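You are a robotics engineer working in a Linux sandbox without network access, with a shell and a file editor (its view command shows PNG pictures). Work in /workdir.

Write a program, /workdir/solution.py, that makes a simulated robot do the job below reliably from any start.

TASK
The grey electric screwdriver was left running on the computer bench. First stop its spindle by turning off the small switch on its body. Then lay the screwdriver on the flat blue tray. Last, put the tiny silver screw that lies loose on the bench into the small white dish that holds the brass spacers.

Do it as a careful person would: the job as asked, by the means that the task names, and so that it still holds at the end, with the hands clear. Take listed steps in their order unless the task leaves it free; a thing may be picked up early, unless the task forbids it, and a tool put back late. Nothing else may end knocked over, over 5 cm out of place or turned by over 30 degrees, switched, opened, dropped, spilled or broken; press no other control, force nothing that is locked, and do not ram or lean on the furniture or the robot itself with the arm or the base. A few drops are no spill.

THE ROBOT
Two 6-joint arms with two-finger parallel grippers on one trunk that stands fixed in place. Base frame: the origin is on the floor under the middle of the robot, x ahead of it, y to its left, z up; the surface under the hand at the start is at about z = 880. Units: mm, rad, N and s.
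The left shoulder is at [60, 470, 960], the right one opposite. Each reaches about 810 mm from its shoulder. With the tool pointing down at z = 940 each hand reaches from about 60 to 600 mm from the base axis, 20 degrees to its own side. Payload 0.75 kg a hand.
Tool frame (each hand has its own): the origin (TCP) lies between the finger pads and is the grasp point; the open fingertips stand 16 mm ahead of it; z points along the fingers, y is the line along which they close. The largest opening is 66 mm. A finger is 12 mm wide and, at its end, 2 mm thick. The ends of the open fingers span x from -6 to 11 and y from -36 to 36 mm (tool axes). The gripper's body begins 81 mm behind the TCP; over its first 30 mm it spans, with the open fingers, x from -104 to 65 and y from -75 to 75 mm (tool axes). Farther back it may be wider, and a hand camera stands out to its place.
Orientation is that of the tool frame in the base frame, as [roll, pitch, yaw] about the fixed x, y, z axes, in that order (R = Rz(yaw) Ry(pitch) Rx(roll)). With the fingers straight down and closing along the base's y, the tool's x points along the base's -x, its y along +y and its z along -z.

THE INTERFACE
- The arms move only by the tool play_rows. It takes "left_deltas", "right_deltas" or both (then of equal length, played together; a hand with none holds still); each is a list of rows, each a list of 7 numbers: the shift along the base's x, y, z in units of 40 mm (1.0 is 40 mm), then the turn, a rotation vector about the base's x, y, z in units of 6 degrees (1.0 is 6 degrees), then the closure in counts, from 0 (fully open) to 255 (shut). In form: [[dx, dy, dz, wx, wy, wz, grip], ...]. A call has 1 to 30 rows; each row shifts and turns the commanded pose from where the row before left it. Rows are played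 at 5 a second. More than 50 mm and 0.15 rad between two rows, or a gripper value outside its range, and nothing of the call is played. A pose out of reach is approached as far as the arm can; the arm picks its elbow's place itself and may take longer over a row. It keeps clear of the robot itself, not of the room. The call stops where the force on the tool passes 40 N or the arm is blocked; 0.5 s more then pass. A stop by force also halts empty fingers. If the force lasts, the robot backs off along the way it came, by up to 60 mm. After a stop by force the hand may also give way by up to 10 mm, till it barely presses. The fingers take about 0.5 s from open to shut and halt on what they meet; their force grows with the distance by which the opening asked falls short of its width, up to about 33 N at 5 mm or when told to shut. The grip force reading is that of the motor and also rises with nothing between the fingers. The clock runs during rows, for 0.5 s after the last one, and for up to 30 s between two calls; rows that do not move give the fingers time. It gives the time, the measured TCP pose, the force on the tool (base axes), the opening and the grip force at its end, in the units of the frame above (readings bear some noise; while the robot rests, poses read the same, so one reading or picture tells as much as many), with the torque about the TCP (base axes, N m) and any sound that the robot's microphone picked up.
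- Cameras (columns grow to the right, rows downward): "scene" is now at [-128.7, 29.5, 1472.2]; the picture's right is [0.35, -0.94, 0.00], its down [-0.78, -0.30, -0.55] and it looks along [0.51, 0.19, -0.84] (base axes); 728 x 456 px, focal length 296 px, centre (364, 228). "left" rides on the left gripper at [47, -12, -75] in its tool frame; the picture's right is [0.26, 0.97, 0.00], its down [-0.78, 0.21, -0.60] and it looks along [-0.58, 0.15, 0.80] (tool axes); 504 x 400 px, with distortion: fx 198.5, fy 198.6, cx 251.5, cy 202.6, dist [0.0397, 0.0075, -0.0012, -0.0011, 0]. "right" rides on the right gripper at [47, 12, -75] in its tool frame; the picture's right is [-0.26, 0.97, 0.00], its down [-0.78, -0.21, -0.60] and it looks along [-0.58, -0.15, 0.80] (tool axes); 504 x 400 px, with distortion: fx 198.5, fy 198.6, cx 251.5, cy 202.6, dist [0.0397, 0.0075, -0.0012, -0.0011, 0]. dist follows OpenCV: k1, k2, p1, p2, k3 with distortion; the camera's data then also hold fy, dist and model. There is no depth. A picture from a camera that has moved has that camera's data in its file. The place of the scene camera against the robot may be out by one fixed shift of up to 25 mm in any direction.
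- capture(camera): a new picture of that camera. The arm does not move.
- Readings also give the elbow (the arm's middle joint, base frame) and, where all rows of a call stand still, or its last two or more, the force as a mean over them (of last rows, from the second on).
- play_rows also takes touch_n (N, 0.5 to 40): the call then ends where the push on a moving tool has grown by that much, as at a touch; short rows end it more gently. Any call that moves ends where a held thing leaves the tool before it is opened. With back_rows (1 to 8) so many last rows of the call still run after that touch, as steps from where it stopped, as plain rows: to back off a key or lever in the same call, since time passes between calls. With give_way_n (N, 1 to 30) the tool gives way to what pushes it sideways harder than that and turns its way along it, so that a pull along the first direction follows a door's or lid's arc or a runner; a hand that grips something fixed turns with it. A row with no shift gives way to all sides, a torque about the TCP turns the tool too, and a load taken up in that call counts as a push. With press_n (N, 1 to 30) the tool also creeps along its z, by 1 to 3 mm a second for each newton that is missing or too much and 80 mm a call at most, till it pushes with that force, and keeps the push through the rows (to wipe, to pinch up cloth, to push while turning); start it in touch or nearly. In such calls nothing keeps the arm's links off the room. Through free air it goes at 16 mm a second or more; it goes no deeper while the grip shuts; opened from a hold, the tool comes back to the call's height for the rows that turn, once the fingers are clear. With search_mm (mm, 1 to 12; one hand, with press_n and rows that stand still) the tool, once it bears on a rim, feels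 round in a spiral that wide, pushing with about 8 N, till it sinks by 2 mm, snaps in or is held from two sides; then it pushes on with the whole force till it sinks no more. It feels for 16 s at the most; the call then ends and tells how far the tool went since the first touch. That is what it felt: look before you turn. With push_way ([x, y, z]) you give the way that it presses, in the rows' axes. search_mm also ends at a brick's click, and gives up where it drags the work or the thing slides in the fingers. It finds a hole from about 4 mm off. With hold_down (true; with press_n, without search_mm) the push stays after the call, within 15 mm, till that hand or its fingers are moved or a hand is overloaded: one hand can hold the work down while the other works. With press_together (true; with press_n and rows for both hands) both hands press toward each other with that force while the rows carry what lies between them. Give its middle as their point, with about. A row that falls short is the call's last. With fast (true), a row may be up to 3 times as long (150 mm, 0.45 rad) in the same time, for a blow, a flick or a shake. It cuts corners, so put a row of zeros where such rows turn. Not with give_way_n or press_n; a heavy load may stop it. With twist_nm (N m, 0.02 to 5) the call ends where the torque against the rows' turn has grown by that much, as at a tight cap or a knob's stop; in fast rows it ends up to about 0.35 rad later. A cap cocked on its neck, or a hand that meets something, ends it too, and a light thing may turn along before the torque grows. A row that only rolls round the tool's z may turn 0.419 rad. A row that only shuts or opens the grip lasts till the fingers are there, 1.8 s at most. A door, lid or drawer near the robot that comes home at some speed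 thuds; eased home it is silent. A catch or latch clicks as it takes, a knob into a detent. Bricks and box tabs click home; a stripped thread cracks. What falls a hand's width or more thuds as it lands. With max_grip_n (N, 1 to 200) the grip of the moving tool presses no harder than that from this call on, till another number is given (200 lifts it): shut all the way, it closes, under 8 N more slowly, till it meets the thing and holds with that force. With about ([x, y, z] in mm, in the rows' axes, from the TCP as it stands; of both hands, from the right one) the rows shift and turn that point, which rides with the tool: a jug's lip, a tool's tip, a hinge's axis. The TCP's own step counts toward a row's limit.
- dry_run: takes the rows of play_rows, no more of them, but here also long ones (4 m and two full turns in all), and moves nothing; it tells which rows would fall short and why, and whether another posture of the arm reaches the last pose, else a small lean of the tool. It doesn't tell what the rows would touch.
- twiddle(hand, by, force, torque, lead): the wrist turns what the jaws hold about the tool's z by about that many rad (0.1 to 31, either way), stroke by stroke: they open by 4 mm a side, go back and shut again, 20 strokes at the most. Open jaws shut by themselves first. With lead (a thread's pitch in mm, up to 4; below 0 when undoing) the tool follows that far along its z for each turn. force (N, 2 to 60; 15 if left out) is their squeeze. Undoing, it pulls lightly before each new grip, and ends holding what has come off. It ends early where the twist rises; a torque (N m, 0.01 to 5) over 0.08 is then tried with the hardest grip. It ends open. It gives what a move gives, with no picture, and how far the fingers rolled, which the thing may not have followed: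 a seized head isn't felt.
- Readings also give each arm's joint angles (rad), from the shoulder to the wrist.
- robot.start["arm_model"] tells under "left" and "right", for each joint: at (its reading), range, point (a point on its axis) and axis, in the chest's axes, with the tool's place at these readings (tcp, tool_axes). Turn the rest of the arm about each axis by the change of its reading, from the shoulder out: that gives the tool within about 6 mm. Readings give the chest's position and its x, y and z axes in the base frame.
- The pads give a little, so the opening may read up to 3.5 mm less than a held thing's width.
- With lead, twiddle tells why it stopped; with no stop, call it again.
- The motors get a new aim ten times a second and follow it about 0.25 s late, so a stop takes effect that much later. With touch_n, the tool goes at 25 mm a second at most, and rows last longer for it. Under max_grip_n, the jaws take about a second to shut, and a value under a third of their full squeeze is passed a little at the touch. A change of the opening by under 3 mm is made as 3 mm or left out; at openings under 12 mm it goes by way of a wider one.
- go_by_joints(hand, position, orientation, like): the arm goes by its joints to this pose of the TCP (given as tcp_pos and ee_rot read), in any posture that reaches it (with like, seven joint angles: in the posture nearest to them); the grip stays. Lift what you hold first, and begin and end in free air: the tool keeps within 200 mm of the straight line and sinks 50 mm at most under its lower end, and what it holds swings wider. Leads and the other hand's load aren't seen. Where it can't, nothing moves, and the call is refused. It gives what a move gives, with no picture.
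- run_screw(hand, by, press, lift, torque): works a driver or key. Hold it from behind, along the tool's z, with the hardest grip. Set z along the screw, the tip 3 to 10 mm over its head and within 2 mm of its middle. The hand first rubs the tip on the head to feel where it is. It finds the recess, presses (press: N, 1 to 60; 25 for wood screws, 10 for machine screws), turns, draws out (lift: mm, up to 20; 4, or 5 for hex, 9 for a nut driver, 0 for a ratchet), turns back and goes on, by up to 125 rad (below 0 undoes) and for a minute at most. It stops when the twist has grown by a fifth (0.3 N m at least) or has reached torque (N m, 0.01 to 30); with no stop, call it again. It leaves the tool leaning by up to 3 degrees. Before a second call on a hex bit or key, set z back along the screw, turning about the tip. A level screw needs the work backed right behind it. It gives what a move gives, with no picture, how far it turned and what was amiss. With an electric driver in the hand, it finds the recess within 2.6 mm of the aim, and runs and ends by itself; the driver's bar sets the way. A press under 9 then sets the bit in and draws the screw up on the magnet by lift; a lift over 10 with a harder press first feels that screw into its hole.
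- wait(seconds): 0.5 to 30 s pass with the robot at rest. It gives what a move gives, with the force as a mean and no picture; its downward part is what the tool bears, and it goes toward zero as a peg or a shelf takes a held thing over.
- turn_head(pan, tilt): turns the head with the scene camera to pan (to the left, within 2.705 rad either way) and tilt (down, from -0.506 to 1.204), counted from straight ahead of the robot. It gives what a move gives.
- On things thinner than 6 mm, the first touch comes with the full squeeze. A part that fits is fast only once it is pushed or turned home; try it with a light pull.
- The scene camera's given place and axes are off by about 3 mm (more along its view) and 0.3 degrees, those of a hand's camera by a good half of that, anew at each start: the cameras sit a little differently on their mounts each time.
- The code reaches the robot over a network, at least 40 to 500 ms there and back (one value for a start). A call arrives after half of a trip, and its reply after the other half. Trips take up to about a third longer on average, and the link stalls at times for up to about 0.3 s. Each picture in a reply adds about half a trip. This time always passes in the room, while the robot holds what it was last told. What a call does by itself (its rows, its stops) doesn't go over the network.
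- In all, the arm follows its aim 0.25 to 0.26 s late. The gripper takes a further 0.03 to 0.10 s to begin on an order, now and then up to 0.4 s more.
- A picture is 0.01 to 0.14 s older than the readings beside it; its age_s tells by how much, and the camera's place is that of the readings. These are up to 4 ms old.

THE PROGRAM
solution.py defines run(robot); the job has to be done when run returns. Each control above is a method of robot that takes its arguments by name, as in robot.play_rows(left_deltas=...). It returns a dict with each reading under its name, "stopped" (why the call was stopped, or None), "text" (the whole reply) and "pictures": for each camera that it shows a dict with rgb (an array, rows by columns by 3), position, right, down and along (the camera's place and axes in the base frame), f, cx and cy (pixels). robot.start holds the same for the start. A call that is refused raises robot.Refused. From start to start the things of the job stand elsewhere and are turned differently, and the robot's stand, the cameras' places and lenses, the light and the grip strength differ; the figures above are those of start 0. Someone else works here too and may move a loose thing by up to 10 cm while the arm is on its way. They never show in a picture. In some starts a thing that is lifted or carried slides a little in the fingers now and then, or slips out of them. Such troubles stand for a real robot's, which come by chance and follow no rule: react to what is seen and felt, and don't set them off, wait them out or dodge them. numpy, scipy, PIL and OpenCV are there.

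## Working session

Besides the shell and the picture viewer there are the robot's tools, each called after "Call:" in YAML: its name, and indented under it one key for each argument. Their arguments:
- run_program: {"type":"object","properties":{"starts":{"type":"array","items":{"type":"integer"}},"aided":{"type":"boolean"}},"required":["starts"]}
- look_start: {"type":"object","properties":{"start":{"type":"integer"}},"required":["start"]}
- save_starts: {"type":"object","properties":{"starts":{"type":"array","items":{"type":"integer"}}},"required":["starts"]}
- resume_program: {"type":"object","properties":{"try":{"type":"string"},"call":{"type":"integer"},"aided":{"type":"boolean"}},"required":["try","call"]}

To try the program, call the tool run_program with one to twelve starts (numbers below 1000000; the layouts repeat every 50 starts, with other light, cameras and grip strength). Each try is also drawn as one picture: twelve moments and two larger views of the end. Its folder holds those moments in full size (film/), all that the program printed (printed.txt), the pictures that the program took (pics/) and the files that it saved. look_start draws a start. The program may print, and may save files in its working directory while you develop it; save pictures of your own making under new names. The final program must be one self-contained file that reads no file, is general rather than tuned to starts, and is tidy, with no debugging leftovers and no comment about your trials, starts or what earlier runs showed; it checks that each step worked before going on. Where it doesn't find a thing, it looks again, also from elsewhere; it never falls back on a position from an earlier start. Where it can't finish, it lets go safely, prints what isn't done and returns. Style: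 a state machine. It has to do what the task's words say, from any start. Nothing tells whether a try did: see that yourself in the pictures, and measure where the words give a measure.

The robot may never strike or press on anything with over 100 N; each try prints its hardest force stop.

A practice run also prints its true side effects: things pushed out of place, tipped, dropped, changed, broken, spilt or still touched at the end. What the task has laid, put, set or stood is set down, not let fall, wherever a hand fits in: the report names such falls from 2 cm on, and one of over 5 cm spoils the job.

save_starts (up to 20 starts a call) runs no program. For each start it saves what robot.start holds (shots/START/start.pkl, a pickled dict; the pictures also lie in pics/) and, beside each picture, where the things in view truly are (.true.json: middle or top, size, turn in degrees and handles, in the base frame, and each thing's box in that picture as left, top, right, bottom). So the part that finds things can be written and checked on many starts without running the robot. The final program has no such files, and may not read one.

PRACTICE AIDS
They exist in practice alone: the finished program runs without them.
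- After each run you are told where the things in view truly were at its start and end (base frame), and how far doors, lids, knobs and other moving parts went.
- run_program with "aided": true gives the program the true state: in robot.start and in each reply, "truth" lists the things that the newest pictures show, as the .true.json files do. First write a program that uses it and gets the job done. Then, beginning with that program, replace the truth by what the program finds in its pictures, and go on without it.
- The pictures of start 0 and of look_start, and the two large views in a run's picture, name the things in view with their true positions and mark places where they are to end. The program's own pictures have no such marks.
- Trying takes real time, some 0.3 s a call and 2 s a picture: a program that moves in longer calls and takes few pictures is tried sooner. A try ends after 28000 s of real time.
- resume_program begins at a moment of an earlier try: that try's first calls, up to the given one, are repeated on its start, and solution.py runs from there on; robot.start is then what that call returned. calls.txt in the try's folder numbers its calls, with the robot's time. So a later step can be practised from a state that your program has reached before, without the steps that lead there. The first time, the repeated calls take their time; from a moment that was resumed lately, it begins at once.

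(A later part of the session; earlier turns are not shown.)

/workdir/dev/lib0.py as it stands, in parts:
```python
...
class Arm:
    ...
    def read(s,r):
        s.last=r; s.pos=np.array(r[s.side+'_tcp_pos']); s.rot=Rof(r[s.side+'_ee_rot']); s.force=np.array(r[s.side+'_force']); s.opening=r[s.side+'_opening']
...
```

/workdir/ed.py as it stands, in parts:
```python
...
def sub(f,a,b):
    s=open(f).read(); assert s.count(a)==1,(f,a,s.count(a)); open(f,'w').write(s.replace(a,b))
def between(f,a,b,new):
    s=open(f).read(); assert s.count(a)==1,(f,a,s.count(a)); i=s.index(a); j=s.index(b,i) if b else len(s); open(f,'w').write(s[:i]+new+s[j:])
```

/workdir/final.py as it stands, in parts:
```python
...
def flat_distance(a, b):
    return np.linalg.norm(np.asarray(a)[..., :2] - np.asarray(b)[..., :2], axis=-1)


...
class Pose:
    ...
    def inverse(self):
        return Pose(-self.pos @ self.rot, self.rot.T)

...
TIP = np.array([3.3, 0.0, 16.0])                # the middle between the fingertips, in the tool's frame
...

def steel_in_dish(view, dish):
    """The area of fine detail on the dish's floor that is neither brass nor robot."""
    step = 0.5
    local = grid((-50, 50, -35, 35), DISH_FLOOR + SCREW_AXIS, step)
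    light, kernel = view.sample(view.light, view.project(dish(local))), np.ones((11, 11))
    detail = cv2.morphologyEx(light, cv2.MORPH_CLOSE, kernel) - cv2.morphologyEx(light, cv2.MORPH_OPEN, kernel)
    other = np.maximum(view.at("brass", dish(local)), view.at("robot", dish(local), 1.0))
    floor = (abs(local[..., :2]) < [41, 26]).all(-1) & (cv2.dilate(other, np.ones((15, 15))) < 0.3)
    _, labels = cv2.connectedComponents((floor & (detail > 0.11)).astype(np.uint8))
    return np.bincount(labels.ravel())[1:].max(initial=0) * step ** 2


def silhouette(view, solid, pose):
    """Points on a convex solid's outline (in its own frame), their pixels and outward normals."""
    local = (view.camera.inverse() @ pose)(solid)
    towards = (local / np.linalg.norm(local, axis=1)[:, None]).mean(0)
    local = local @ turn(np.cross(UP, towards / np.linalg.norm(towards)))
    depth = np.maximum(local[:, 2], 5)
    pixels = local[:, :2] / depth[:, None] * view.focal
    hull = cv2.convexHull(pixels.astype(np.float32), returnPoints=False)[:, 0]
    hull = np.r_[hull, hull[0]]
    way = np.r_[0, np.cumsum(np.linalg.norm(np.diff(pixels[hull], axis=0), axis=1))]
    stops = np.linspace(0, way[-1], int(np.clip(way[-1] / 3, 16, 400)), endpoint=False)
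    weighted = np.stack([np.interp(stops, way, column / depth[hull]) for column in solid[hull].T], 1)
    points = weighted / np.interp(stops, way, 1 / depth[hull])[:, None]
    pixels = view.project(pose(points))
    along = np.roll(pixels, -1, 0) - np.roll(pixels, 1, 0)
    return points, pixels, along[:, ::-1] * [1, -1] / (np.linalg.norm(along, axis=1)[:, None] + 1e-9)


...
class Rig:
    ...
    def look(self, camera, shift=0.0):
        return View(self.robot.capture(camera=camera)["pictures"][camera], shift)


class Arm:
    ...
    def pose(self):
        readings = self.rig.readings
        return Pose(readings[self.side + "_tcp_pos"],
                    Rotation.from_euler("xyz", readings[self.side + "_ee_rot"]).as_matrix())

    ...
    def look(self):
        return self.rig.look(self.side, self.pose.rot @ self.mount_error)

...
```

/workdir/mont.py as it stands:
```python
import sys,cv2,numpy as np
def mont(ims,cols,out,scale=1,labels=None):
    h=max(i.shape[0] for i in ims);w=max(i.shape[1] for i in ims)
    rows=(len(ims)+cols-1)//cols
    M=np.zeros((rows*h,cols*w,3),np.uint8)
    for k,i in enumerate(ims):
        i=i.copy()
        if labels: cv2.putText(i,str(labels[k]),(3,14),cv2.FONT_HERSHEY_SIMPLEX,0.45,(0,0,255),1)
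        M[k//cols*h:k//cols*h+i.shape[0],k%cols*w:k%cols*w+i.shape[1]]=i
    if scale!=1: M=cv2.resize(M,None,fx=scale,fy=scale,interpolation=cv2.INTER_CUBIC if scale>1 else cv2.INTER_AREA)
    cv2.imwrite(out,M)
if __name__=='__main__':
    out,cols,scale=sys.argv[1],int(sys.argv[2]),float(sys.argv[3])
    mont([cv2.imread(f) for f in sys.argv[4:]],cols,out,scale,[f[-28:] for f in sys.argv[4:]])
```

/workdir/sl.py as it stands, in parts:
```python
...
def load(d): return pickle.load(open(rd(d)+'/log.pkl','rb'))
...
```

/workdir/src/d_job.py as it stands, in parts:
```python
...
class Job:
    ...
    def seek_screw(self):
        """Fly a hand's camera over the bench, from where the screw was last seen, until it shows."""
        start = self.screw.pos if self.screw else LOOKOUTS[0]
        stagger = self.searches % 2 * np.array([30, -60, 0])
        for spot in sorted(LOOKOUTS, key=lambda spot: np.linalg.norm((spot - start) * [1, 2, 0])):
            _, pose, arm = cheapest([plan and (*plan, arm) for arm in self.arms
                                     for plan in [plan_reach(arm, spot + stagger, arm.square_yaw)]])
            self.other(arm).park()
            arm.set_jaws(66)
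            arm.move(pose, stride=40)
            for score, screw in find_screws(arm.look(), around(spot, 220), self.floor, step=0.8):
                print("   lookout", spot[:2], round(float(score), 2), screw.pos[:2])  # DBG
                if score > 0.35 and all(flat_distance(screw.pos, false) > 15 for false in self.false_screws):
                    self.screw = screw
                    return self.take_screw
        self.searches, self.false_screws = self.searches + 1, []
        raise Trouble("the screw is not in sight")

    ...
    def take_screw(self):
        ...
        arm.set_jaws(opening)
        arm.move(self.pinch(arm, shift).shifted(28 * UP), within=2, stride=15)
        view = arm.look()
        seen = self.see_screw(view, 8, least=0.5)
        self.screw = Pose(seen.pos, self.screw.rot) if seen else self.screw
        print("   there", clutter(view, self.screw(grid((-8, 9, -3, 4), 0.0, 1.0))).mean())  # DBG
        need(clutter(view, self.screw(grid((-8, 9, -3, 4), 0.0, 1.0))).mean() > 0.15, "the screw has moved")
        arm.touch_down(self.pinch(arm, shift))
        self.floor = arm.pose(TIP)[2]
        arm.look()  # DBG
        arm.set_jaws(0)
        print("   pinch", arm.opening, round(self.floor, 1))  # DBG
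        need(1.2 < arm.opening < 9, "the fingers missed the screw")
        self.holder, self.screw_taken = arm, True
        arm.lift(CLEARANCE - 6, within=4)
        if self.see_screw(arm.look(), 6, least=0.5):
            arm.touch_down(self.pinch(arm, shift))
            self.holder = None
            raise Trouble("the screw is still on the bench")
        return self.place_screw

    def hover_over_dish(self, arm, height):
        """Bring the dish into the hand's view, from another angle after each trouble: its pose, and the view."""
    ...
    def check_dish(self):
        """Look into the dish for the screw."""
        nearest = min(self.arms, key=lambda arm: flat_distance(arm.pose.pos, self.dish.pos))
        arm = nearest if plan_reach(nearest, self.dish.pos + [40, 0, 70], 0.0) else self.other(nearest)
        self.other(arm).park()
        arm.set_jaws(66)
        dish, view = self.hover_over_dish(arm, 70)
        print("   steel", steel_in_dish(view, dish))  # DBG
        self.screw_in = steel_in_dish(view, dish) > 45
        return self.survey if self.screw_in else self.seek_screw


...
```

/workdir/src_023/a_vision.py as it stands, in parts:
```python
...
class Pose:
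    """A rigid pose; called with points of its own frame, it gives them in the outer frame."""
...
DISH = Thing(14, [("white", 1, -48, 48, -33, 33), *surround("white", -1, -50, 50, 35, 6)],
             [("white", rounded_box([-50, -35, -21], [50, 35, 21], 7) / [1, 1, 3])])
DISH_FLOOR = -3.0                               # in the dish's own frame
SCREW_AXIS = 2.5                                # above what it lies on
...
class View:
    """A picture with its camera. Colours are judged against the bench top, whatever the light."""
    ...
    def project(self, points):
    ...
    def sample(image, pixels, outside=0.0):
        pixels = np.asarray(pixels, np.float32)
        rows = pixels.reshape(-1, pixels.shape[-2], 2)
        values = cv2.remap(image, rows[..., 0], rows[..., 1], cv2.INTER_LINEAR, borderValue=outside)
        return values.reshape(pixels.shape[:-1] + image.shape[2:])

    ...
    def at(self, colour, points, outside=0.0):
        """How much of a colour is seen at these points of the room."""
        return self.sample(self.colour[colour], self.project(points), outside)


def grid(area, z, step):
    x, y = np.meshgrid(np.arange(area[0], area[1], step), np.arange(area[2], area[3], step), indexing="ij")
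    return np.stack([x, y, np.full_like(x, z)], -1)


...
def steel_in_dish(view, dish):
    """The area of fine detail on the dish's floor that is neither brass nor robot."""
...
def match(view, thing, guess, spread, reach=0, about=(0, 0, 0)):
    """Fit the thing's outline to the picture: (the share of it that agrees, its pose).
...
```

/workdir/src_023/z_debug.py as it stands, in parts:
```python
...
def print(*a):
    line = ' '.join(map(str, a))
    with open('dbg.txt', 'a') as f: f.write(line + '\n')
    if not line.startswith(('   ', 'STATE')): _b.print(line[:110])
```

```bash
cd /workdir && cat src/b_arm.py src/c_plan.py src/z_debug.py; cat sl.py ed.py t_st.py build.sh final.sh
```

```text
# ---------------------------------------------------------------- the arms

class Trouble(Exception):
    """A step did not go as planned; the job takes stock and goes on from there."""


def hand_pose(pos, yaw, lean=(0.0, 0.0)):
    """Fingers down, camera on the side away from yaw; the hand then leans by the flat vector lean."""
    return Pose(pos, turn([-lean[1], lean[0], 0]) @ turn(yaw * UP) @ np.diag([-1.0, 1.0, -1.0]))


def tips_at(pos, yaw, lean=(0.0, 0.0)):
    return hand_pose(pos, yaw, lean) @ Pose(-TIP)


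def yaw_and_lean(rot):
    back = -rot[:, 2]
    lean = back[:2] / np.sinc(np.arccos(np.clip(back[2], -1, 1)) / np.pi)
    upright = turn([lean[1], -lean[0], 0]) @ rot
    return np.arctan2(-upright[1, 0], -upright[0, 0]), lean


def backed(pose, distance):
    """The hand's pose drawn back along its fingers."""
    return pose.shifted(-distance * pose.rot[:, 2])


class Rig:
    """The robot, its latest readings, and the state of the switch, which clicks whenever it goes over."""

    def __init__(self, robot):
        self.robot, self.readings, self.switched_off = robot, robot.start, False

    def call(self, control, **arguments):
        try:
            self.readings = getattr(self.robot, control)(**arguments)
        except self.robot.Refused as refusal:
            raise Trouble(f"a move was refused: {refusal}")
        self.switched_off ^= "click" in str(self.readings.get("heard"))
        return self.readings["stopped"]

    def look(self, camera, shift=0.0):
        return View(self.robot.capture(camera=camera)["pictures"][camera], shift)


class Arm:
    """One arm. Its joints are soft, so every move is reckoned from where the hand has got to."""

    def __init__(self, rig, side):
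        self.rig, self.side, self.closure = rig, side, 0.0
        outward = 1 if side == "left" else -1
        self.shoulder = np.add(rig.readings["chest position"], [60, 470 * outward, 0])
        self.rest = hand_pose([280, 420 * outward, BENCH + 270], 0.0)
        self.square_yaw = -0.26 * outward           # the hand's picture then lies square to the bench
        fingers = fit(View(rig.readings["pictures"][side]), OPEN_FINGERS, self.pose, (3, 3, 3, 1e-3, 1e-3, 1e-3), 12)
        self.mount_error = fingers.inverse()(self.pose.pos) if fingers else np.zeros(3)

    @property
    def pose(self):
        readings = self.rig.readings
        return Pose(readings[self.side + "_tcp_pos"],
                    Rotation.from_euler("xyz", readings[self.side + "_ee_rot"]).as_matrix())

    @property
    def opening(self):
        return self.rig.readings[self.side + "_opening"]

    @property
    def push(self):
        return self.rig.readings[self.side + "_force"][2]

    def look(self):
        return self.rig.look(self.side, self.pose.rot @ self.mount_error)

    def bearing(self, points):
        away = points - self.shoulder
        return np.arctan2(away[..., 1], away[..., 0])

    def strain(self, pos, rot):
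        """How awkward it is to have the TCP at pos (one point or many); infinite out of reach."""
        wrist = pos - WRIST * rot[:, 2]
        stretch = np.linalg.norm(wrist - self.shoulder, axis=-1)
        roll = abs(wrap(yaw_and_lean(rot)[0] - self.bearing(wrist)))
        cost = (np.maximum(stretch - 530, 0) / 20) ** 2 + np.maximum(roll - 2.4, 0) * 3
        return np.where((stretch < 580) & (stretch > 250) & (roll < 2.95), cost, np.inf)

    def play(self, shifts, turns=None, **options):
        turns = np.zeros_like(shifts) if turns is None else turns
        rows = np.c_[np.divide(shifts, 40), np.degrees(turns) / 6, np.full(len(shifts), self.closure)]
        for first in range(0, len(rows), 30):
            stopped = self.rig.call("play_rows", **{self.side + "_deltas": rows[first:first + 30].tolist()}, **options)
            if stopped:
                raise Trouble(f"the {self.side} arm stopped: {stopped}")

    def move(self, goal, within=None, stride=30.0):
        """Go straight to the pose; then, if asked, creep on till within so many mm or resting on something."""
        ends = []
        for pose in (self.pose, goal):
            yaw, lean = yaw_and_lean(pose.rot)
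            bearing = self.bearing(backed(pose, WRIST).pos)
            ends.append(np.r_[pose.pos, bearing + wrap(yaw - bearing), lean])
        way = ends[1] - ends[0]
        count = int(max(np.linalg.norm(way[:3]) / stride, (abs(way[3]) + np.linalg.norm(way[4:])) / 0.13)) + 1
        path = [hand_pose(at[:3], at[3], at[4:]) for at in np.linspace(*ends, count + 1)]
        self.play(np.diff([pose.pos for pose in path], axis=0),
                  [turn_vector(after.rot @ before.rot.T) for before, after in zip(path, path[1:])])
        for _ in range(10 if within else 0):
            error = goal.pos - self.pose.pos
            if np.linalg.norm(error) < within or error[2] < 0 and self.push > 15:
                break
            if np.linalg.norm(error) > 35:
                raise Trouble(f"the {self.side} arm fell short")
            self.play([error])

    def lift(self, height, within=None):
        self.move(self.pose.shifted(height * UP), within, stride=15)

    def take_up_slack(self):
        """Rise a little: the joints then bear the arm from below, and it does not dip when it next draws in."""
        self.lift(6, within=3)

    def set_jaws(self, opening):
        self.closure = 255 * (1 - opening / 66)
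        self.play(np.zeros((1, 3)))

    def touch_down(self, goal):
        """Sink towards the pose in small steps until the hand stops following, then ease off to a bare touch."""
        self.move(goal.shifted(14 * UP), stride=10)
        friction = self.push
        for _ in range(30):
            start = self.pose.pos
            self.play([[*np.clip(0.6 * (goal.pos - start)[:2], -1.5, 1.5), -2]])
            sunk = start[2] - self.pose.pos[2]
            TD.append("%.1f/%.0f" % (self.pose.pos[2] - goal.pos[2], self.push))  # DBG
            if sunk > 1.2:
                friction = max(friction, self.push)
            elif self.push > min(friction + (5 if sunk < 0.35 else 14), 26):
                break
        else:
            raise Trouble(f"the {self.side} hand found no surface")
        self.ease_off(friction)
        print("   down", " ".join(TD[-5:]), self.pose.pos - goal.pos, self.push); TD.clear()  # DBG

    def ease_off(self, push):
        for _ in range(6):
            if self.push > push:
                self.play([1.5 * UP])

    def let_go(self, opening):
        self.set_jaws(opening)
        self.lift(45)

    def park(self):
        if np.linalg.norm(self.pose.pos - self.rest.pos) > 25:
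            if self.pose.pos[2] < BENCH + 100:
                self.move(backed(self.pose, min(BENCH + 120 - self.pose.pos[2], 80)), stride=20)
            self.move(self.rest, stride=40)


# ---------------------------------------------------------------- planning for the screwdriver

GRIP_POINT = np.array([-20.0, 0.0, 7.0])        # the TCP on the screwdriver, near its middle of mass
FOOTPRINT = np.array([[x, y, 0] for x in (-92, 50) for y in (-13, 13)] + [[93, 0, 0]], float)
SPINE = np.array([[x, 0, 0] for x in range(-80, 81, 20)], float)
ROLLS = (0.0, -0.15, 0.15, -0.3, 0.3)
SWITCH_GRIPS = [hand_pose(GRIP_POINT, 0.0, (pitch, 0)) for pitch in (0.25, 0.12, 0.0)]
CARRY_GRIPS = [hand_pose(GRIP_POINT, yaw, (pitch, 0))
               for yaw in (0.0, np.pi) for pitch in (0.0, 0.2, -0.2, 0.4, -0.4, 0.6, -0.6)]
PUSH = hand_pose([-66, -4, 34.5], 0.0, (-0.98, 0))      # the other hand, its fingers astride the toggle
WATCH = PUSH.shifted([-22, 0, 24])
CLEARANCE = 40.0                                # under what is carried


def grip_cost(arm, spots, rot, grip, roll):
    """The cost of holding the screwdriver so, with its origin at the spots and turned by rot."""
    hand = Pose([0, 0, 0], rot) @ rolled(roll) @ grip
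    pitch = np.linalg.norm(yaw_and_lean(grip.rot)[1])
    return arm.strain(spots + hand.pos, hand.rot) + 20 * roll ** 2 + 25 * max(pitch - 0.25, 0) ** 2


def cheapest(options):
    """Of (cost, ...) options, the cheapest that can be done, or None."""
    best = min(filter(None, options), key=lambda option: option[0], default=None)
    return best if best and np.isfinite(best[0]) else None


def plan_lay(arm, grip, tray):
    """(cost, the screwdriver's pose) for laying it well inside the tray, or None."""
    spots = grid((-120, 121, -60, 61), 0.0, 10.0).reshape(-1, 3)
    reach = np.vstack([FOOTPRINT, [[x, y, 0] for x in (-62, GRIP_POINT[0]) for y in (-22, 22)]])
    options = []
    for yaw in EVERY_WAY[::3]:
        corners = spots[:, None] + reach @ turn(yaw * UP).T
        margin = (np.array([146, 91]) - abs(corners[..., :2])).min((1, 2))
        if margin.max() < 14:
            continue
        places, rot = tray(spots[margin >= 14]) + 10 * UP, tray.rot @ turn(yaw * UP)
        overhang = np.maximum(tray.pos[0] - 30 - (places + rot @ GRIP_POINT)[:, 0], 0)
        tightness = ((np.maximum(45 - margin[margin >= 14], 0) / 15) ** 2 + (overhang / 10) ** 2
                     + flat_distance(places, tray.pos) / 200)
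        twist = 0.3 * abs(wrap(yaw_and_lean(rot @ grip.rot)[0] - yaw_and_lean(arm.pose.rot)[0]))
        for roll in ROLLS:
            cost = grip_cost(arm, places, rot, grip, roll) + tightness + twist
            options.append((cost.min(), Pose(places[cost.argmin()], rot) @ rolled(roll)))
    return cheapest(options)


def plan_pick(arms, grips, driver, failed, then=lambda arm, grip: (0,)):
    """(cost, arm, grip, roll) for taking the screwdriver so that the next step can be done, or None.

    Earlier grips are preferred, and so are those that are not among the failed (arm, grip).
    """
    options = []
    for arm in arms:
        for rank, grip in enumerate(grips):
            pick = cheapest([(grip_cost(arm, driver.pos, driver.rot, grip, roll), roll) for roll in ROLLS])
            sequel = pick and then(arm, grip)
            if sequel:
                cost = pick[0] + sequel[0] + 2 * rank / len(grips) + failed.count((arm, grip))
                options.append((cost, arm, grip, pick[1]))
    return cheapest(options)


def plan_showing(holder, pusher, grip, side, free):
    """(cost, the screwdriver's pose) for holding its rear end towards the other arm, or None.

    Where it is held on its side, the two hands share that roll, and need more room below.
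    """
    held = holder.pose @ grip.inverse()
    spots = grid((260, 421, -300, 301), BENCH + 13 + CLEARANCE + 25 * abs(side), 16.0).reshape(-1, 3)
    wrist = rolled(side)(backed(PUSH, WRIST).pos)
    options = []
    for yaw in EVERY_WAY:
        rot, facing = turn(yaw * UP) @ rolled(-side / 2).rot, spots[abs(wrap(pusher.bearing(spots) - yaw)) < 0.1]
        if len(facing):
            stretch = np.linalg.norm(facing + rot @ wrist - pusher.shoulder, axis=1)
            cost = (grip_cost(holder, facing, rot, grip, 0.0) + ((stretch - 525) / 25) ** 2
                    + np.maximum(35 - free.room(facing, rot), 0) / 10 + flat_distance(facing, held.pos) / 100)
            options.append((cost.min(), Pose(facing[cost.argmin()], rot)))
    return cheapest(options)


def plan_pass(holder, grip, takers, free):
    """(cost, the screwdriver's pose) on bare bench where one of the (cost, arm, grip) can take it, or None."""
    spots = grid((240, 481, -300, 401), BENCH + 13, 12.0).reshape(-1, 3)
    options = []
    for yaw in EVERY_WAY[::2]:
        rot = turn(yaw * UP)
        room = free.room(spots, rot)
        taking = [cost + grip_cost(arm, spots, rot, new_grip, 0.0) for cost, arm, new_grip in takers]
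        cost = (grip_cost(holder, spots, rot, grip, 0.0) + np.min(taking, 0, initial=np.inf)
                + np.where(room > 28, np.maximum(55 - room, 0) / 6, np.inf)
                + flat_distance(spots, holder.pose.pos) / 200)
        options.append((cost.min(), Pose(spots[cost.argmin()], rot)))
    return cheapest(options)


class FreeSpace:
    """How far each place is from anything but bare bench top, once the screwdriver is lifted."""
    STEP = 4.0

    def __init__(self, view, driver, tray, dish):
        points = grid(WORK_AREA, BENCH, self.STEP)
        bare = (view.at("bench", points) > 0.5) | (abs(driver.inverse()(points)[..., :2]) < [120, 40]).all(-1)
        specks = [(pose, (10, 6)) for _, pose in find_screws(view, WORK_AREA, step=1.2)]
        for pose, half in [(tray, (150, 95)), (dish, (50, 35))] + specks:
            bare &= (abs(pose.inverse()(points)[..., :2]) > half).any(-1)
        self.corner = points[0, 0, :2]
        self.distance = cv2.distanceTransform(bare.astype(np.uint8), cv2.DIST_L2, 5) * self.STEP

    def room(self, spots, rot):
        """The least room round the screwdriver's axis at each of these spots."""
        cells = ((spots[:, None] + SPINE @ rot.T)[..., :2] - self.corner) / self.STEP
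        return View.sample(self.distance, cells[..., ::-1]).min(1)


# ---------------------------------------------------------------- planning for the screw

HEAD_GRIP = 4.0                                 # from the screw's middle towards its head
PINCHES = [tips_at([0, 0, -SCREW_AXIS], yaw, (pitch, 0)) for pitch in (0.0, 0.15, -0.15, 0.3, -0.3, 0.45, -0.45)
           for yaw in (0.0, np.pi)]
LOOKOUTS = [np.array([x, y, BENCH + 115.0]) for y in (240, 420, 60, -120, -300) for x in (245, 335, 425)]


def plan_reach(arm, point, yaw):
    """(cost, the hand's pose) for having the fingertips at the point, as upright as the reach allows, or None."""
    poses = [(lean, tips_at(point, yaw, -lean * heading(arm.bearing(point)))) for lean in np.arange(0, 0.7, 0.05)]
    return cheapest([(arm.strain(pose.pos, pose.rot) + 12 * lean ** 2, pose) for lean, pose in poses])


def plan_pinch(arm, screw):
    """(cost, the hand's pose on the screw) with the fingers on either side of it, or None."""
    options = []
    for pinch in PINCHES:
        for roll in (0.0, -0.1, 0.1, -0.2, 0.2):
            hand = screw @ rolled(roll) @ pinch
            yaw, lean = yaw_and_lean(hand.rot)
            twist = abs(wrap(yaw - yaw_and_lean(arm.pose.rot)[0]))
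            cost = arm.strain(hand.pos, hand.rot) + 20 * lean @ lean + 60 * roll ** 2 + 0.5 * twist
            options.append((cost, rolled(roll) @ pinch))
    return cheapest(options)


def plan_gap(view, screw):
    """(cost, the fingers' shift on the screw, their opening) that keeps them off its neighbours."""
    options = []
    for opening in (24, 20, 16):
        swept = grid((-8, 8.1, -opening / 2 - 6, opening / 2 + 6.1), 0.0, 1.0)
        for along in (HEAD_GRIP, HEAD_GRIP - 2, HEAD_GRIP - 4, HEAD_GRIP - 6):
            for aside in (0, -2, 2):
                points = swept + [along, aside, 0]
                crowd = (clutter(view, screw(points)) & (abs(points[..., 1]) > 6)).mean()
                cost = 100 * crowd + (HEAD_GRIP - along) / 2 + (24 - opening + 2 * abs(aside)) / 4
                options.append((cost, np.array([along, aside, 0]), opening))
    return cheapest(options)


def plan_drop(arm, view, dish):
    """(cost, the hand's pose on the dish) for setting the screw down clear of the spacers and the wall."""
    step = 1.0
    floor = grid((-50, 50.1, -35, 35.1), 0.0, step)
    free = (view.at("brass", dish(floor)) < 0.5) & (view.at("robot", dish(floor), 1.0) < 0.5)
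    free &= (abs(floor[..., :2]) < [48, 33]).all(-1)
    room = cv2.distanceTransform(free.astype(np.uint8), cv2.DIST_L2, 5) * step
    spots = grid((-36, 37, -22, 23), DISH_FLOOR, 2.0).reshape(-1, 3)
    footprint = np.array([[x, y, 0] for x in (-5, 0, 5) for y in (-10, 0, 10)] + [[-13, 0, 0], [13, 0, 0]])
    options = []
    for twist in np.arange(-0.75, 0.8, 0.25):
        plan = plan_reach(arm, dish.pos, arm.bearing(dish.pos) + twist)
        if plan:
            rot = dish.rot.T @ plan[1].rot
            cells = ((spots[:, None] + footprint @ rot.T)[..., :2] - floor[0, 0, :2]) / step
            least = View.sample(room, cells[..., ::-1]).min(1) - flat_distance(spots, [0, 0]) / 20
            options.append((abs(twist) - least.max(), Pose(spots[least.argmax()], rot) @ Pose(-TIP)))
    return cheapest(options)


# ======== development only
import pickle as _pickle, traceback as _tb
np.set_printoptions(precision=1, suppress=True, linewidth=200, legacy='1.25')
_LOG = []; _CALLS = []; _P = [None]
class _Proxy:
    def __init__(s, r): s.r = r; s.start = r.start; s.Refused = r.Refused; s.last = r.start; s.n = 0; s.truth = {}
    def __getattr__(s, name):
        def f(**k):
            out = getattr(s.r, name)(**k); s.n += 1
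            stack = [f.name for f in _tb.extract_stack()[::-1] if f.name not in ('f', 'look', 'call', 'play')]
            if name == 'capture':
                c = k['camera']
                for t in out.get('truth') or []: s.truth[t['name']] = t
                _LOG.append(dict(tag='/'.join(stack[:2]), n=s.n, side=c, fits=[], pic=out['pictures'][c], truth=out.get('truth'), read={k: v for k, v in s.last.items() if k not in ('truth', 'pictures', 'arm_model')}))
            else:
                s.last = out; _CALLS.append((s.n, name, stack[:3], k, {a: b for a, b in out.items() if a not in ('truth', 'pictures', 'arm_model', 'text')}))
                if out.get('heard'): print('   heard', out['heard'], 'call', s.n)
                if out.get('stopped'): print('   stopped', out['stopped'][:90], 'call', s.n)
                for side in ('left', 'right'):
                    if side + '_deltas' in k:
                        rows = np.array(k[side + '_deltas'])
                        with open('moves.txt', 'a') as fh:
                            fh.write('%d %s %s cmd %s rows %d pos %s F %s open %.1f\n' % (s.n, '/'.join(stack[:2]), side[0], rows[:, :3].sum(0) * 40, len(rows), np.array(out[side + '_tcp_pos']), np.array(out[side + '_force']).round().astype(int), out[side + '_opening']))
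            return out
        return f
MODE = "all"; TD = []
MODES = {}
_match = match
def match(view, thing, guess, spread, reach=0, about=(0, 0, 0)):
    r = _match(view, thing, guess, spread, reach, about); fit.info = round(float(r[0]), 2)
    if _LOG: _LOG[-1]['fits'].append(dict(thing=(thing.height, thing.patches, thing.solids), cam=view.camera.pos, guess=(guess.pos, guess.rot), spread=spread, reach=reach, about=about, last=(r[1].pos, r[1].rot), info=fit.info))
    return r
_run = run
def run(robot):
    _P[0] = p = _Proxy(robot)
    global MODE
    for key, mode in MODES.items():
        if abs(np.r_[p.start['left_tcp_pos'], p.start['right_tcp_pos']] - key).max() < 1.5: MODE = mode; print('MODE', mode)
    try: _run(p)
    finally:
        print('calls', p.n, 'pics', len(_LOG), 'clock', p.last['clock'])
        _pickle.dump(_LOG, open('log.pkl', 'wb')); _pickle.dump(({a: b for a, b in p.start.items() if a != 'pictures'}, _CALLS), open('calls.pkl', 'wb'))
import builtins as _b
def print(*a):
    line = ' '.join(map(str, a))
    with open('dbg.txt', 'a') as f: f.write(line + '\n')
    if not line.startswith(('   ', 'STATE')): _b.print(line[:110])
import pickle,sys,glob,cv2
from mont import mont
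def rd(d): return sorted(glob.glob(f'runs/{d}') or glob.glob(f'runs/{d}*'))[-1] if not d.startswith('s') else sorted(glob.glob(f'runs/*_start{d[1:]}'))[-1]
def load(d): return pickle.load(open(rd(d)+'/log.pkl','rb'))
if __name__=='__main__':
    d,sel,cols,sc=sys.argv[1],sys.argv[2],int(sys.argv[3]),float(sys.argv[4]);ims=[];lab=[]
    for dd in d.split(','):
      for i,e in enumerate(load(dd)):
        if sel=='all' or (sel=='hand' and e['side']!='scene') or str(i) in sel.split(',') or any(t in e['tag'] for t in sel.split(',') if not t.isdigit()):
            ims.append(e['pic']['rgb'][:,:,::-1]);lab.append(f"{dd} {i} {e['tag']} n{e['n']}")
    mont(ims,cols,'v/a.png',sc,lab)
A,B,C,D='src/a_vision.py','src/b_arm.py','src/c_plan.py','src/d_job.py'
def sub(f,a,b):
    s=open(f).read(); assert s.count(a)==1,(f,a,s.count(a)); open(f,'w').write(s.replace(a,b))
def between(f,a,b,new):
    s=open(f).read(); assert s.count(a)==1,(f,a,s.count(a)); i=s.index(a); j=s.index(b,i) if b else len(s); open(f,'w').write(s[:i]+new+s[j:])
# steel_in_dish on views of the dish before the screw is in it (should be small) and at the check (should be large)
import glob
exec(open('src/a_vision.py').read()); TD=[]
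from sl import load
emp,full=[],[]
for d in sorted(glob.glob('runs/02[12]*')):
    L=load(d[5:]); chk=[e for e in L if 'check_dish' in e['tag'] and e['side']!='scene'][-1]
    f=chk['fits'][-1]; v=View(chk['pic'],f['cam']-np.array(chk['pic']['position'])); p=match(v,DISH,Pose(*f['guess']),f['spread'],50)[1]; full.append(round(steel_in_dish(v,p)))
    for e in L:
        if e['side']!='scene' and e['tag'].split('/')[0] in('seek_screw','take_screw','take_driver'):
            v=View(e['pic']); u=v.project(p.pos)
            if 60<u[0]<440 and 40<u[1]<300 and np.linalg.norm(v.camera.pos-p.pos)<230:
                a,q=match(v,DISH,p,(15,15,6,.06,.06,.1),50)
                if a>.75: emp.append(round(steel_in_dish(v,q)))
print('with',sorted(full));print('without',sorted(emp))
cd /workdir; cat src/a_vision.py src/b_arm.py src/c_plan.py src/d_job.py src/z_debug.py > solution.py; python3 -c "import solution"
cat src/a_vision.py src/b_arm.py src/c_plan.py src/d_job.py | grep -v '# DBG' > final.py
```

```bash
cd /workdir && cat runs/023_start55/dbg.txt | tail -60; python3 sl.py 023_start55 33,41,50 3 1.0
```

```text
STATE take_driver 95.6
   pick right 1.9 (-0.0, array([-0.4, -0. ])) 0.0
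   identify 0.0 0.95+0.94 0.87+0.07 0.85+0.00 0.77+0.15 0.87+0.00 0.87+0.02 0.95+0.97 0.87+0.08 0.85+0.00 0.77+0.15 0.87+0.00 0.87+0.03
   unmoved True 0.71
   fit [ 4.1  0.9 -2.7] 2 0.92
   fit [ 0.4 -0.8  1. ] 2 0.84
   grip 25.4 [-20.2  -1.2   6.1] [15.4 13.2  0. ] 879
STATE go_on_with_driver 124.4
   held [-0.5 -1.6  1.4] [-0.   0.4 -0.3] 0.81 lean -0.73
STATE lay_driver 124.4
   lay 0.9 [394.8 -90.2 897. ] -21 0
   held [ 0.8  0.3 -0.8] [0.  0.2 0. ] 0.91 lean -0.65
   tray [ 2.5 -1.8 -2.4] 0.76
   down 4.2/5 1.4/6 0.7/8 0.6/11 0.6/14 [0.6 0.6 0.7] 5.8
STATE survey 152.4
STATE seek_screw 157.7
   lookout [245. 240.] 0.64 [335.8 219.3]
STATE take_screw 162.1
   see 0.76 [-3.3  6.9] -2
   see 0.67 [-2.5 -1.4] 1
   gap 0.2 [4. 0. 0.] 24
   see 0.73 [-1.6 -1.4] -2
   there 0.907563025210084
   down 3.6/5 2.0/6 0.2/7 -0.2/11 -0.4/17 [-0.2  0.1 -0.3] 4.7
   pinch 6.5 878.9
STATE place_screw 187.3
   dish [11.2  9.  -4.9] 0.82
   drop -7.4 [ 8. -8. -3.]
   down 10.2/7 8.6/6 6.3/7 5.2/9 4.9/15 [ 1.4 -0.6  4.9] 2.5
STATE check_dish 208.4
   dish [12.8 10.5 -6.2] 0.89
   steel 43.75
STATE seek_screw 213.4
   lookout [245. 240.] 0.4 [291.  252.3]
STATE take_screw 216.0
   see 0.49 [-4.9  3.4] -2
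   gap 54.9 [2. 0. 0.] 16
   there 1.0
   down 13.6/12 13.3/20 [ 0.5 -0.8 13.5] 6.3
   pinch 0.0 892.4
Trouble: the fingers missed the screw
STATE recover 229.6
STATE survey 231.6
STATE check_dish 236.1
   dish [ 14.1  11.6 -16.4] 0.64
   steel 15.25
STATE seek_screw 244.1
   lookout [335. 240.] 0.33 [282.5 254.2]
   lookout [245. 420.] 0.52 [263.1 274.9]
STATE take_screw 254.1
   see 0.17 [ 41.2 -37.6] -38
Trouble: the screw is not where it seemed to be
STATE recover 259.3
STATE survey 261.4
STATE check_dish 266.0
   dish [14.3 10.1 -6.1] 0.85
   steel 83.75
STATE survey 273.6
Done: the screwdriver is off and on the tray, the screw is in the dish.
calls 292 pics 52 clock 278.6
```

View /workdir/v/a.png

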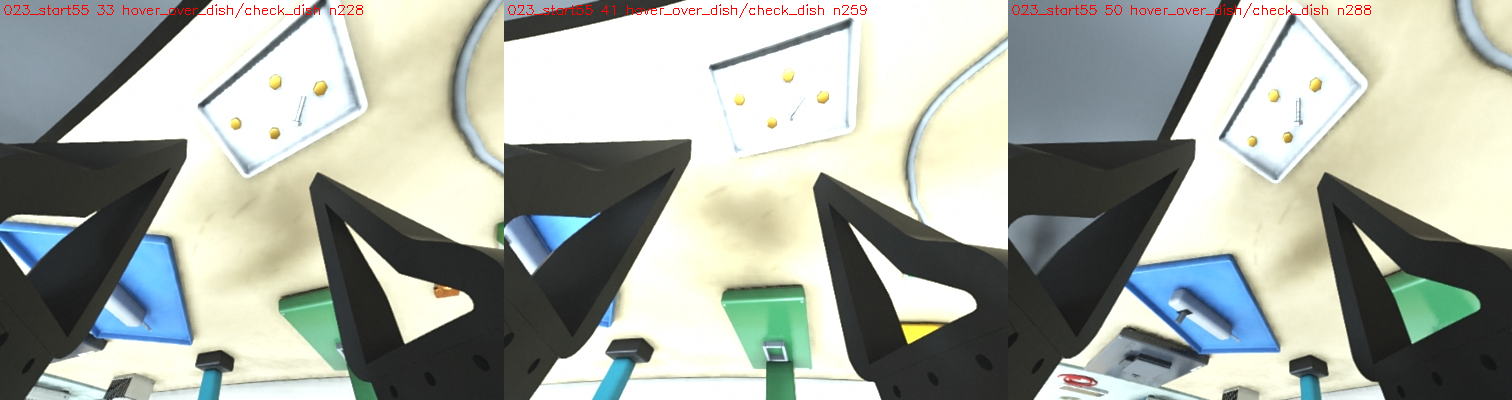

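```bash
cd /workdir && cat > t_st2.py <<'E'
import glob,pickle
exec(open('src/a_vision.py').read()); TD=[]
from sl import load
from multiprocessing import Pool
def grab(v,dish):
    local = grid((-50, 50, -35, 35), DISH_FLOOR + SCREW_AXIS, 0.5)
    px=v.project(dish(local))
    return dict(light=v.sample(v.light,px),rgb=v.sample(v.rgb,px),brass=v.at('brass',dish(local)),robot=v.at('robot',dish(local),1.0),cur=steel_in_dish(v,dish))
def one(d):
    L=load(d[5:]); out=[]
    C=[(i,e) for i,e in enumerate(L) if 'check_dish' in e['tag'] and e['side']!='scene']
    if not C: return out
    for i,chk in C:
        f=chk['fits'][-1]; v=View(chk['pic'],f['cam']-np.array(chk['pic']['position'])); a,p=match(v,DISH,Pose(*f['guess']),f['spread'],50)
        if a>.6: out.append((d,i,1,grab(v,p)))
    first=min(i for i,e in enumerate(L) if 'place_screw' in e['tag'] or 'check_dish' in e['tag'])
    for i,e in enumerate(L[:first]):
        if e['side']!='scene' and e['tag'].split('/')[0] in('seek_screw','take_screw','take_driver'):
            v=View(e['pic']); u=v.project(p.pos)
            if 60<u[0]<440 and 40<u[1]<300 and np.linalg.norm(v.camera.pos-p.pos)<230:
                a,q=match(v,DISH,p,(15,15,6,.06,.06,.1),50)
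                if a>.75: out.append((d,i,0,grab(v,q)))
    return out
if __name__=='__main__':
    cv2.setNumThreads(1)
    with Pool(6) as P: R=sum(P.map(one,sorted(glob.glob('runs/02[0123]*'))),[])
    pickle.dump(R,open('st.pkl','wb'))
    for k in (1,0): print(k,sorted((round(r[3]['cur']),r[0][5:],r[1]) for r in R if r[2]==k)[::1 if k else -1][:12], sum(r[2]==k for r in R))
E
nproc; time python3 t_st2.py
```

```text
2
1 [(15, '023_start55', 41), (44, '023_start55', 33), (59, '023_start51', 33), (78, '021_start13', 33), (80, '021_start21', 33), (80, '022_start28', 27), (82, '021_start15', 33), (84, '023_start55', 50), (91, '023_start75', 36), (92, '020_start16', 39), (98, '023_start39', 26), (99, '023_start60', 35)] 38
0 [(164, '022_start35', 20), (147, '020_start0', 13), (74, '022_start35', 5), (69, '022_start35', 17), (69, '021_start6', 7), (68, '021_start6', 1), (46, '022_start37', 16), (39, '021_start8', 3), (33, '023_start83', 5), (27, '022_start30', 4), (22, '022_start38', 6), (20, '022_start30', 30)] 118
real	0m14.322s
user	0m19.888s
sys	0m2.841s
```

```bash
cd /workdir && cat > t_st3.py <<'E'
import pickle,cv2,numpy as np
from mont import mont
R=pickle.load(open('st.pkl','rb'))
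W=sorted([r for r in R if r[2]==1],key=lambda r:r[3]['cur'])[:8]; N=sorted([r for r in R if r[2]==0],key=lambda r:-r[3]['cur'])[:16]
mont([np.ascontiguousarray(r[3]['rgb'].astype(np.uint8)[:,:,::-1]) for r in W+N],8,'v/a.png',1.3,[f"{r[0][7:]} {r[1]} {r[3]['cur']:.0f}" for r in W+N])
E
python3 t_st3.py
```

```text
(no output)
```

View /workdir/v/a.png

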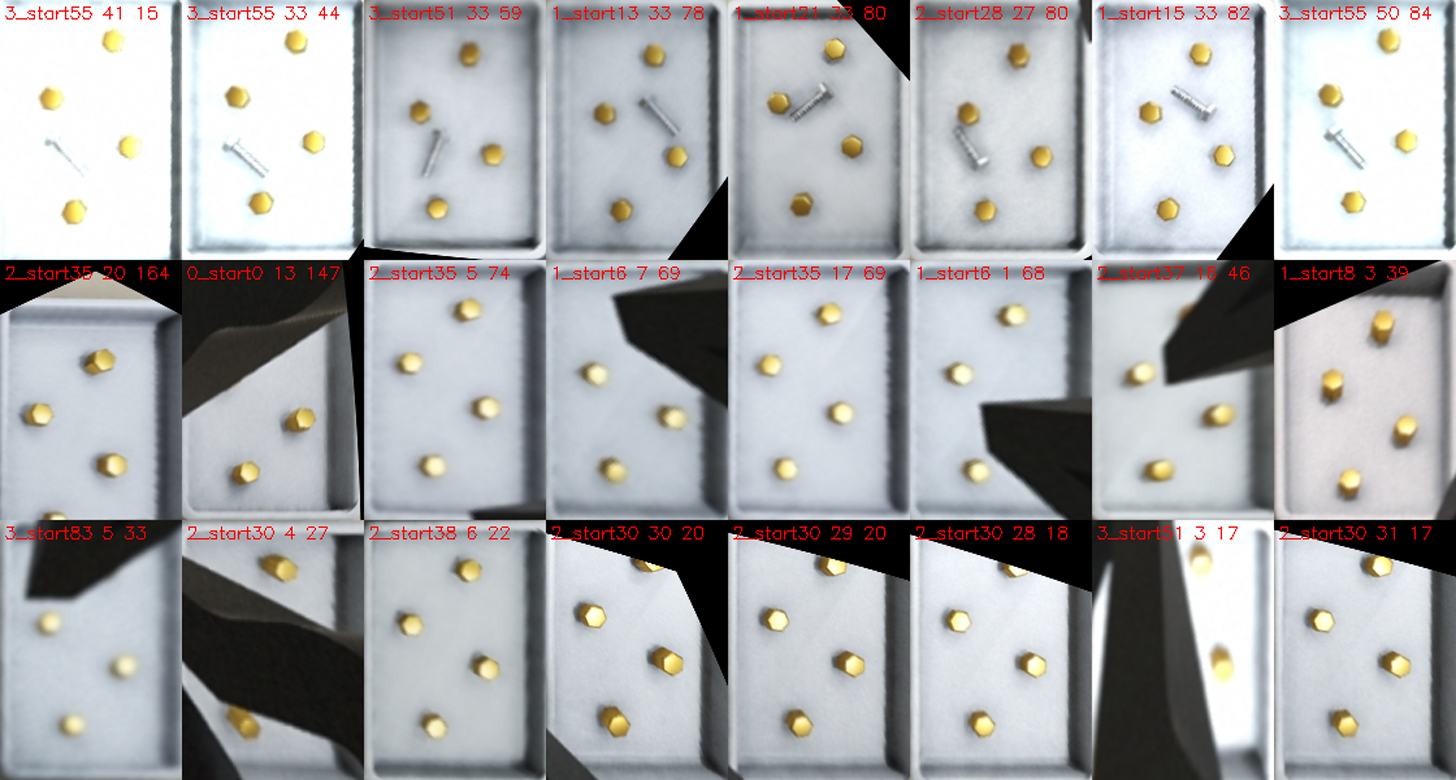

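```bash
cd /workdir && cat > t_st4.py <<'E'
import pickle,cv2,numpy as np
exec(open('src/a_vision.py').read())
R=pickle.load(open('st.pkl','rb'))
local = grid((-50, 50, -35, 35), 0, 0.5)
def f(g,k,base,top,maxlen):
    light,kernel=g['light'],np.ones((11,11))
    detail = cv2.morphologyEx(light, cv2.MORPH_CLOSE, kernel) - cv2.morphologyEx(light, cv2.MORPH_OPEN, kernel)
    other=np.maximum(g['brass'],g['robot'])
    floor = (abs(local[..., :2]) < [41, 26]).all(-1) & (cv2.dilate(other, np.ones((15, 15))) < 0.3)
    if not floor.any(): return 0,0
    m=np.median(detail[floor]); thr=min(top,base+k*m)
    n,lab,st,_=cv2.connectedComponentsWithStats((floor&(detail>thr)).astype(np.uint8))
    ok=(st[1:,2:4].max(1)*0.5<maxlen)
    return st[1:,4][ok].max(initial=0)*.25,m
print('median grain',sorted(round(float(f(r[3],0,0,0,0)[1]),3) for r in R if r[2]))
for k,base,top,ml in ((0,.11,.11,999),(0,.11,.11,32),(3,.03,.11,32),(3,.02,.11,32),(4,.02,.11,32),(2.5,.03,.11,32)):
    print(k,base,top,ml,'with',sorted(round(f(r[3],k,base,top,ml)[0]) for r in R if r[2])[:8],'without',sorted(round(f(r[3],k,base,top,ml)[0]) for r in R if not r[2])[::-1][:14])
E
python3 t_st4.py
```

```text
median grain [0.002, 0.002, 0.002, 0.004, 0.005, 0.005, 0.005, 0.005, 0.005, 0.006, 0.006, 0.006, 0.007, 0.007, 0.007, 0.007, 0.008, 0.008, 0.008, 0.008, 0.008, 0.008, 0.009, 0.009, 0.009, 0.009, 0.009, 0.009, 0.009, 0.01, 0.01, 0.01, 0.01, 0.01, 0.011, 0.011, 0.011, 0.017]
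0 0.11 0.11 999 with [15, 44, 59, 78, 80, 80, 82, 84] without [164, 147, 74, 69, 69, 68, 46, 39, 33, 27, 22, 20, 20, 18]
0 0.11 0.11 32 with [15, 44, 59, 78, 80, 80, 82, 84] without [74, 69, 69, 68, 46, 39, 33, 27, 22, 20, 18, 17, 17, 16]
3 0.03 0.11 32 with [38, 104, 110, 110, 125, 134, 136, 137] without [130, 123, 118, 115, 94, 92, 68, 66, 52, 52, 50, 47, 46, 44]
3 0.02 0.11 32 with [52, 114, 114, 124, 140, 146, 150, 155] without [142, 142, 136, 130, 113, 101, 78, 75, 75, 74, 70, 70, 68, 68]
4 0.02 0.11 32 with [50, 109, 112, 121, 138, 138, 140, 142] without [138, 134, 130, 124, 101, 99, 72, 66, 66, 65, 64, 62, 62, 58]
2.5 0.03 0.11 32 with [42, 106, 112, 112, 126, 140, 141, 141] without [132, 126, 124, 118, 95, 95, 70, 69, 58, 54, 52, 52, 48, 48]
```

```bash
cd /workdir && for d in runs/01[89]* runs/02*; do grep -B1 "   pinch" $d/dbg.txt | grep down | sed 's/.*\[\(.*\)\].*/\1/' | awk '{print $3}'; done | sort -n | tr '\n' ' '; echo; for d in runs/01[89]* runs/02*; do grep "   gap" $d/dbg.txt | awk '{print $2}'; done | sort -n | tail -8 | tr '\n' ' '; echo
python3 - <<'E'
import glob,json,numpy as np
out=[]
for f in sorted(glob.glob('shots/*/pics/*scene*.true.json')):
    T=json.load(open(f)); T=T if isinstance(T,list) else T.get('things',T)
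    if not out: print([t['name'] for t in T]); print(T[0])
    out.append(T)
print(len(out))
E
```

```text
-5.6 -5.5 -5.1 -4.4 -4.4 -3.7 -2.3 -2.2 -1. -0.8 -0.6 -0.4 -0.3 -0.3 -0.3 -0.2 -0.2 -0. -0. 0.3 0.6 1.1 1.1 1.5 1.8 2.1 2.1 2.3 2.3 2.3 2.3 2.5 2.7 3. 3. 3.4 3.5 3.6 3.6 3.7 3.9 4.1 5.1 5.2 13.5 
0.2 0.3 1.0 2.0 2.0 5.5 8.0 54.9 
['electric screwdriver', 'repair tray', 'hex screw', 'parts dish', 'brass board spacer', 'patch cable', 'brass board spacer', 'laptop service hatch', 'laptop base', 'brass board spacer', 'brass board spacer', 'network plug', 'cable lug', 'network plug', 'crimping press lever', 'audio lead']
{'name': 'electric screwdriver', 'centre': [394.0, 202.0, 893.0], 'size': [185.0, 26.0, 26.0], 'yaw': -91.0, 'tilt': 0, 'foot_top_z': [880.0, 906.0], 'box': [336, 162, 400, 185]}
40
```

```bash
cd /workdir && python3 - <<'E'
import glob,json,numpy as np
o=[]
for f in sorted(glob.glob('shots/*/pics/*scene*.true.json')):
    T=json.load(open(f)); T=T if isinstance(T,list) else T.get('things',T)
    d={t['name']:t for t in T}
    if 'hex screw' not in d: continue
    s,q=d['hex screw'],d['parts dish']; a=np.radians(q['yaw']); v=np.subtract(s['centre'],q['centre'])[:2]
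    l=np.array([[np.cos(a),np.sin(a)],[-np.sin(a),np.cos(a)]])@v
    o.append(round(float(max(abs(l)-np.array(q['size'][:2])/2))))
print(sorted(o))
E
python3 - <<'E'
import os; os.chdir('/workdir')
import sys; sys.path.insert(0,'/workdir')
from ed import *
between(A,'def steel_in_dish','def silhouette','''def steel_in_dish(view, dish):
    """The area of the largest screw-sized patch of fine detail on the dish's floor that is not brass or robot."""
    step = 0.5
    local = grid((-50, 50, -35, 35), DISH_FLOOR + SCREW_AXIS, step)
    pixels, kernel = view.project(dish(local)), np.ones((11, 11))
    light = view.sample(view.light, pixels)
    detail = cv2.morphologyEx(light, cv2.MORPH_CLOSE, kernel) - cv2.morphologyEx(light, cv2.MORPH_OPEN, kernel)
    other = np.maximum(view.at("brass", dish(local)), view.at("robot", dish(local), 1.0))
    floor = (abs(local[..., :2]) < [41, 26]).all(-1) & (cv2.dilate(other, np.ones((15, 15))) < 0.3)
    overexposed = np.median(view.sample(view.rgb, pixels)) > 248
    marked = floor & (detail > (0.04 if overexposed else 0.11))
    blobs = cv2.connectedComponentsWithStats(marked.astype(np.uint8))[2][1:]
    return blobs[blobs[:, 2:4].max(1, initial=0) * step < 32, cv2.CC_STAT_AREA].max(initial=0) * step ** 2


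''')
sub(D,'''                if score > 0.35 and all(flat_distance(screw.pos, false) > 15 for false in self.false_screws):
''','''                off_dish = (abs(self.dish.inverse()(screw.pos)[:2]) > [57, 42]).any()
                if score > 0.35 and off_dish and all(flat_distance(screw.pos, at) > 15 for at in self.false_screws):
''')
sub(D,'''        self.floor = arm.pose(TIP)[2]
        arm.look()  # DBG
''','''        arm.look()  # DBG
''')
sub(D,'''        self.holder, self.screw_taken = arm, True
''','''        self.holder, self.screw_taken, self.floor = arm, True, arm.pose(TIP)[2]
''')
sub(D,'''        dish, view = self.hover_over_dish(arm, 70)
        print("   steel", steel_in_dish(view, dish))  # DBG
        self.screw_in = steel_in_dish(view, dish) > 45
''','''        self.dish, view = self.hover_over_dish(arm, 70)
        print("   steel", steel_in_dish(view, self.dish))  # DBG
        self.screw_in = steel_in_dish(view, self.dish) > 45
''')
E
cd /workdir; python3 t_st2.py
```

```text
[24, 25, 33, 34, 34, 35, 37, 39, 40, 41, 42, 53, 55, 62, 62, 68, 71, 72, 72, 82, 84, 87, 100, 101, 109, 113, 114, 115, 116, 116, 116, 119, 121, 124, 134, 136, 139, 155, 244]
1 [(37, '023_start55', 41), (59, '023_start51', 33), (78, '021_start13', 33), (80, '021_start21', 33), (80, '022_start28', 27), (82, '021_start15', 33), (91, '023_start75', 36), (92, '020_start16', 39), (98, '023_start39', 26), (99, '023_start60', 35), (102, '023_start83', 30), (107, '022_start34', 31)] 38
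0 [(74, '022_start35', 5), (69, '022_start35', 17), (69, '021_start6', 7), (68, '021_start6', 1), (46, '022_start37', 16), (39, '021_start8', 3), (33, '023_start83', 5), (27, '022_start30', 4), (22, '022_start38', 6), (20, '022_start30', 29), (19, '023_start55', 24), (19, '023_start55', 23)] 118
```

```bash
cd /workdir && grep -l "missed the screw$" runs/0[12]*/dbg.txt | tr '\n' ' '; python3 - <<'E'
exec(open('src/a_vision.py').read()); TD=[]
from sl import load
L=load('023_start55')
for i,pts in ((33,[[291,252.3,882]]),(41,[[282.5,254.2,882],[263.1,274.9,882]])):
    f=L[i]['fits'][-1]; p=Pose(*f['last']); g=Pose(*f['guess']); print(p.inverse()(pts).round(), g.inverse()(pts).round())
E
```

```text
runs/015_start6/dbg.txt runs/017_start17/dbg.txt runs/023_start55/dbg.txt [[ 11. -15.   0.]] [[ 20. -29.  -5.]]
[[12. -8. 11.]
 [32. 11. 12.]] [[ 22. -23.  -5.]
 [ 44.  -5.  -5.]]
```

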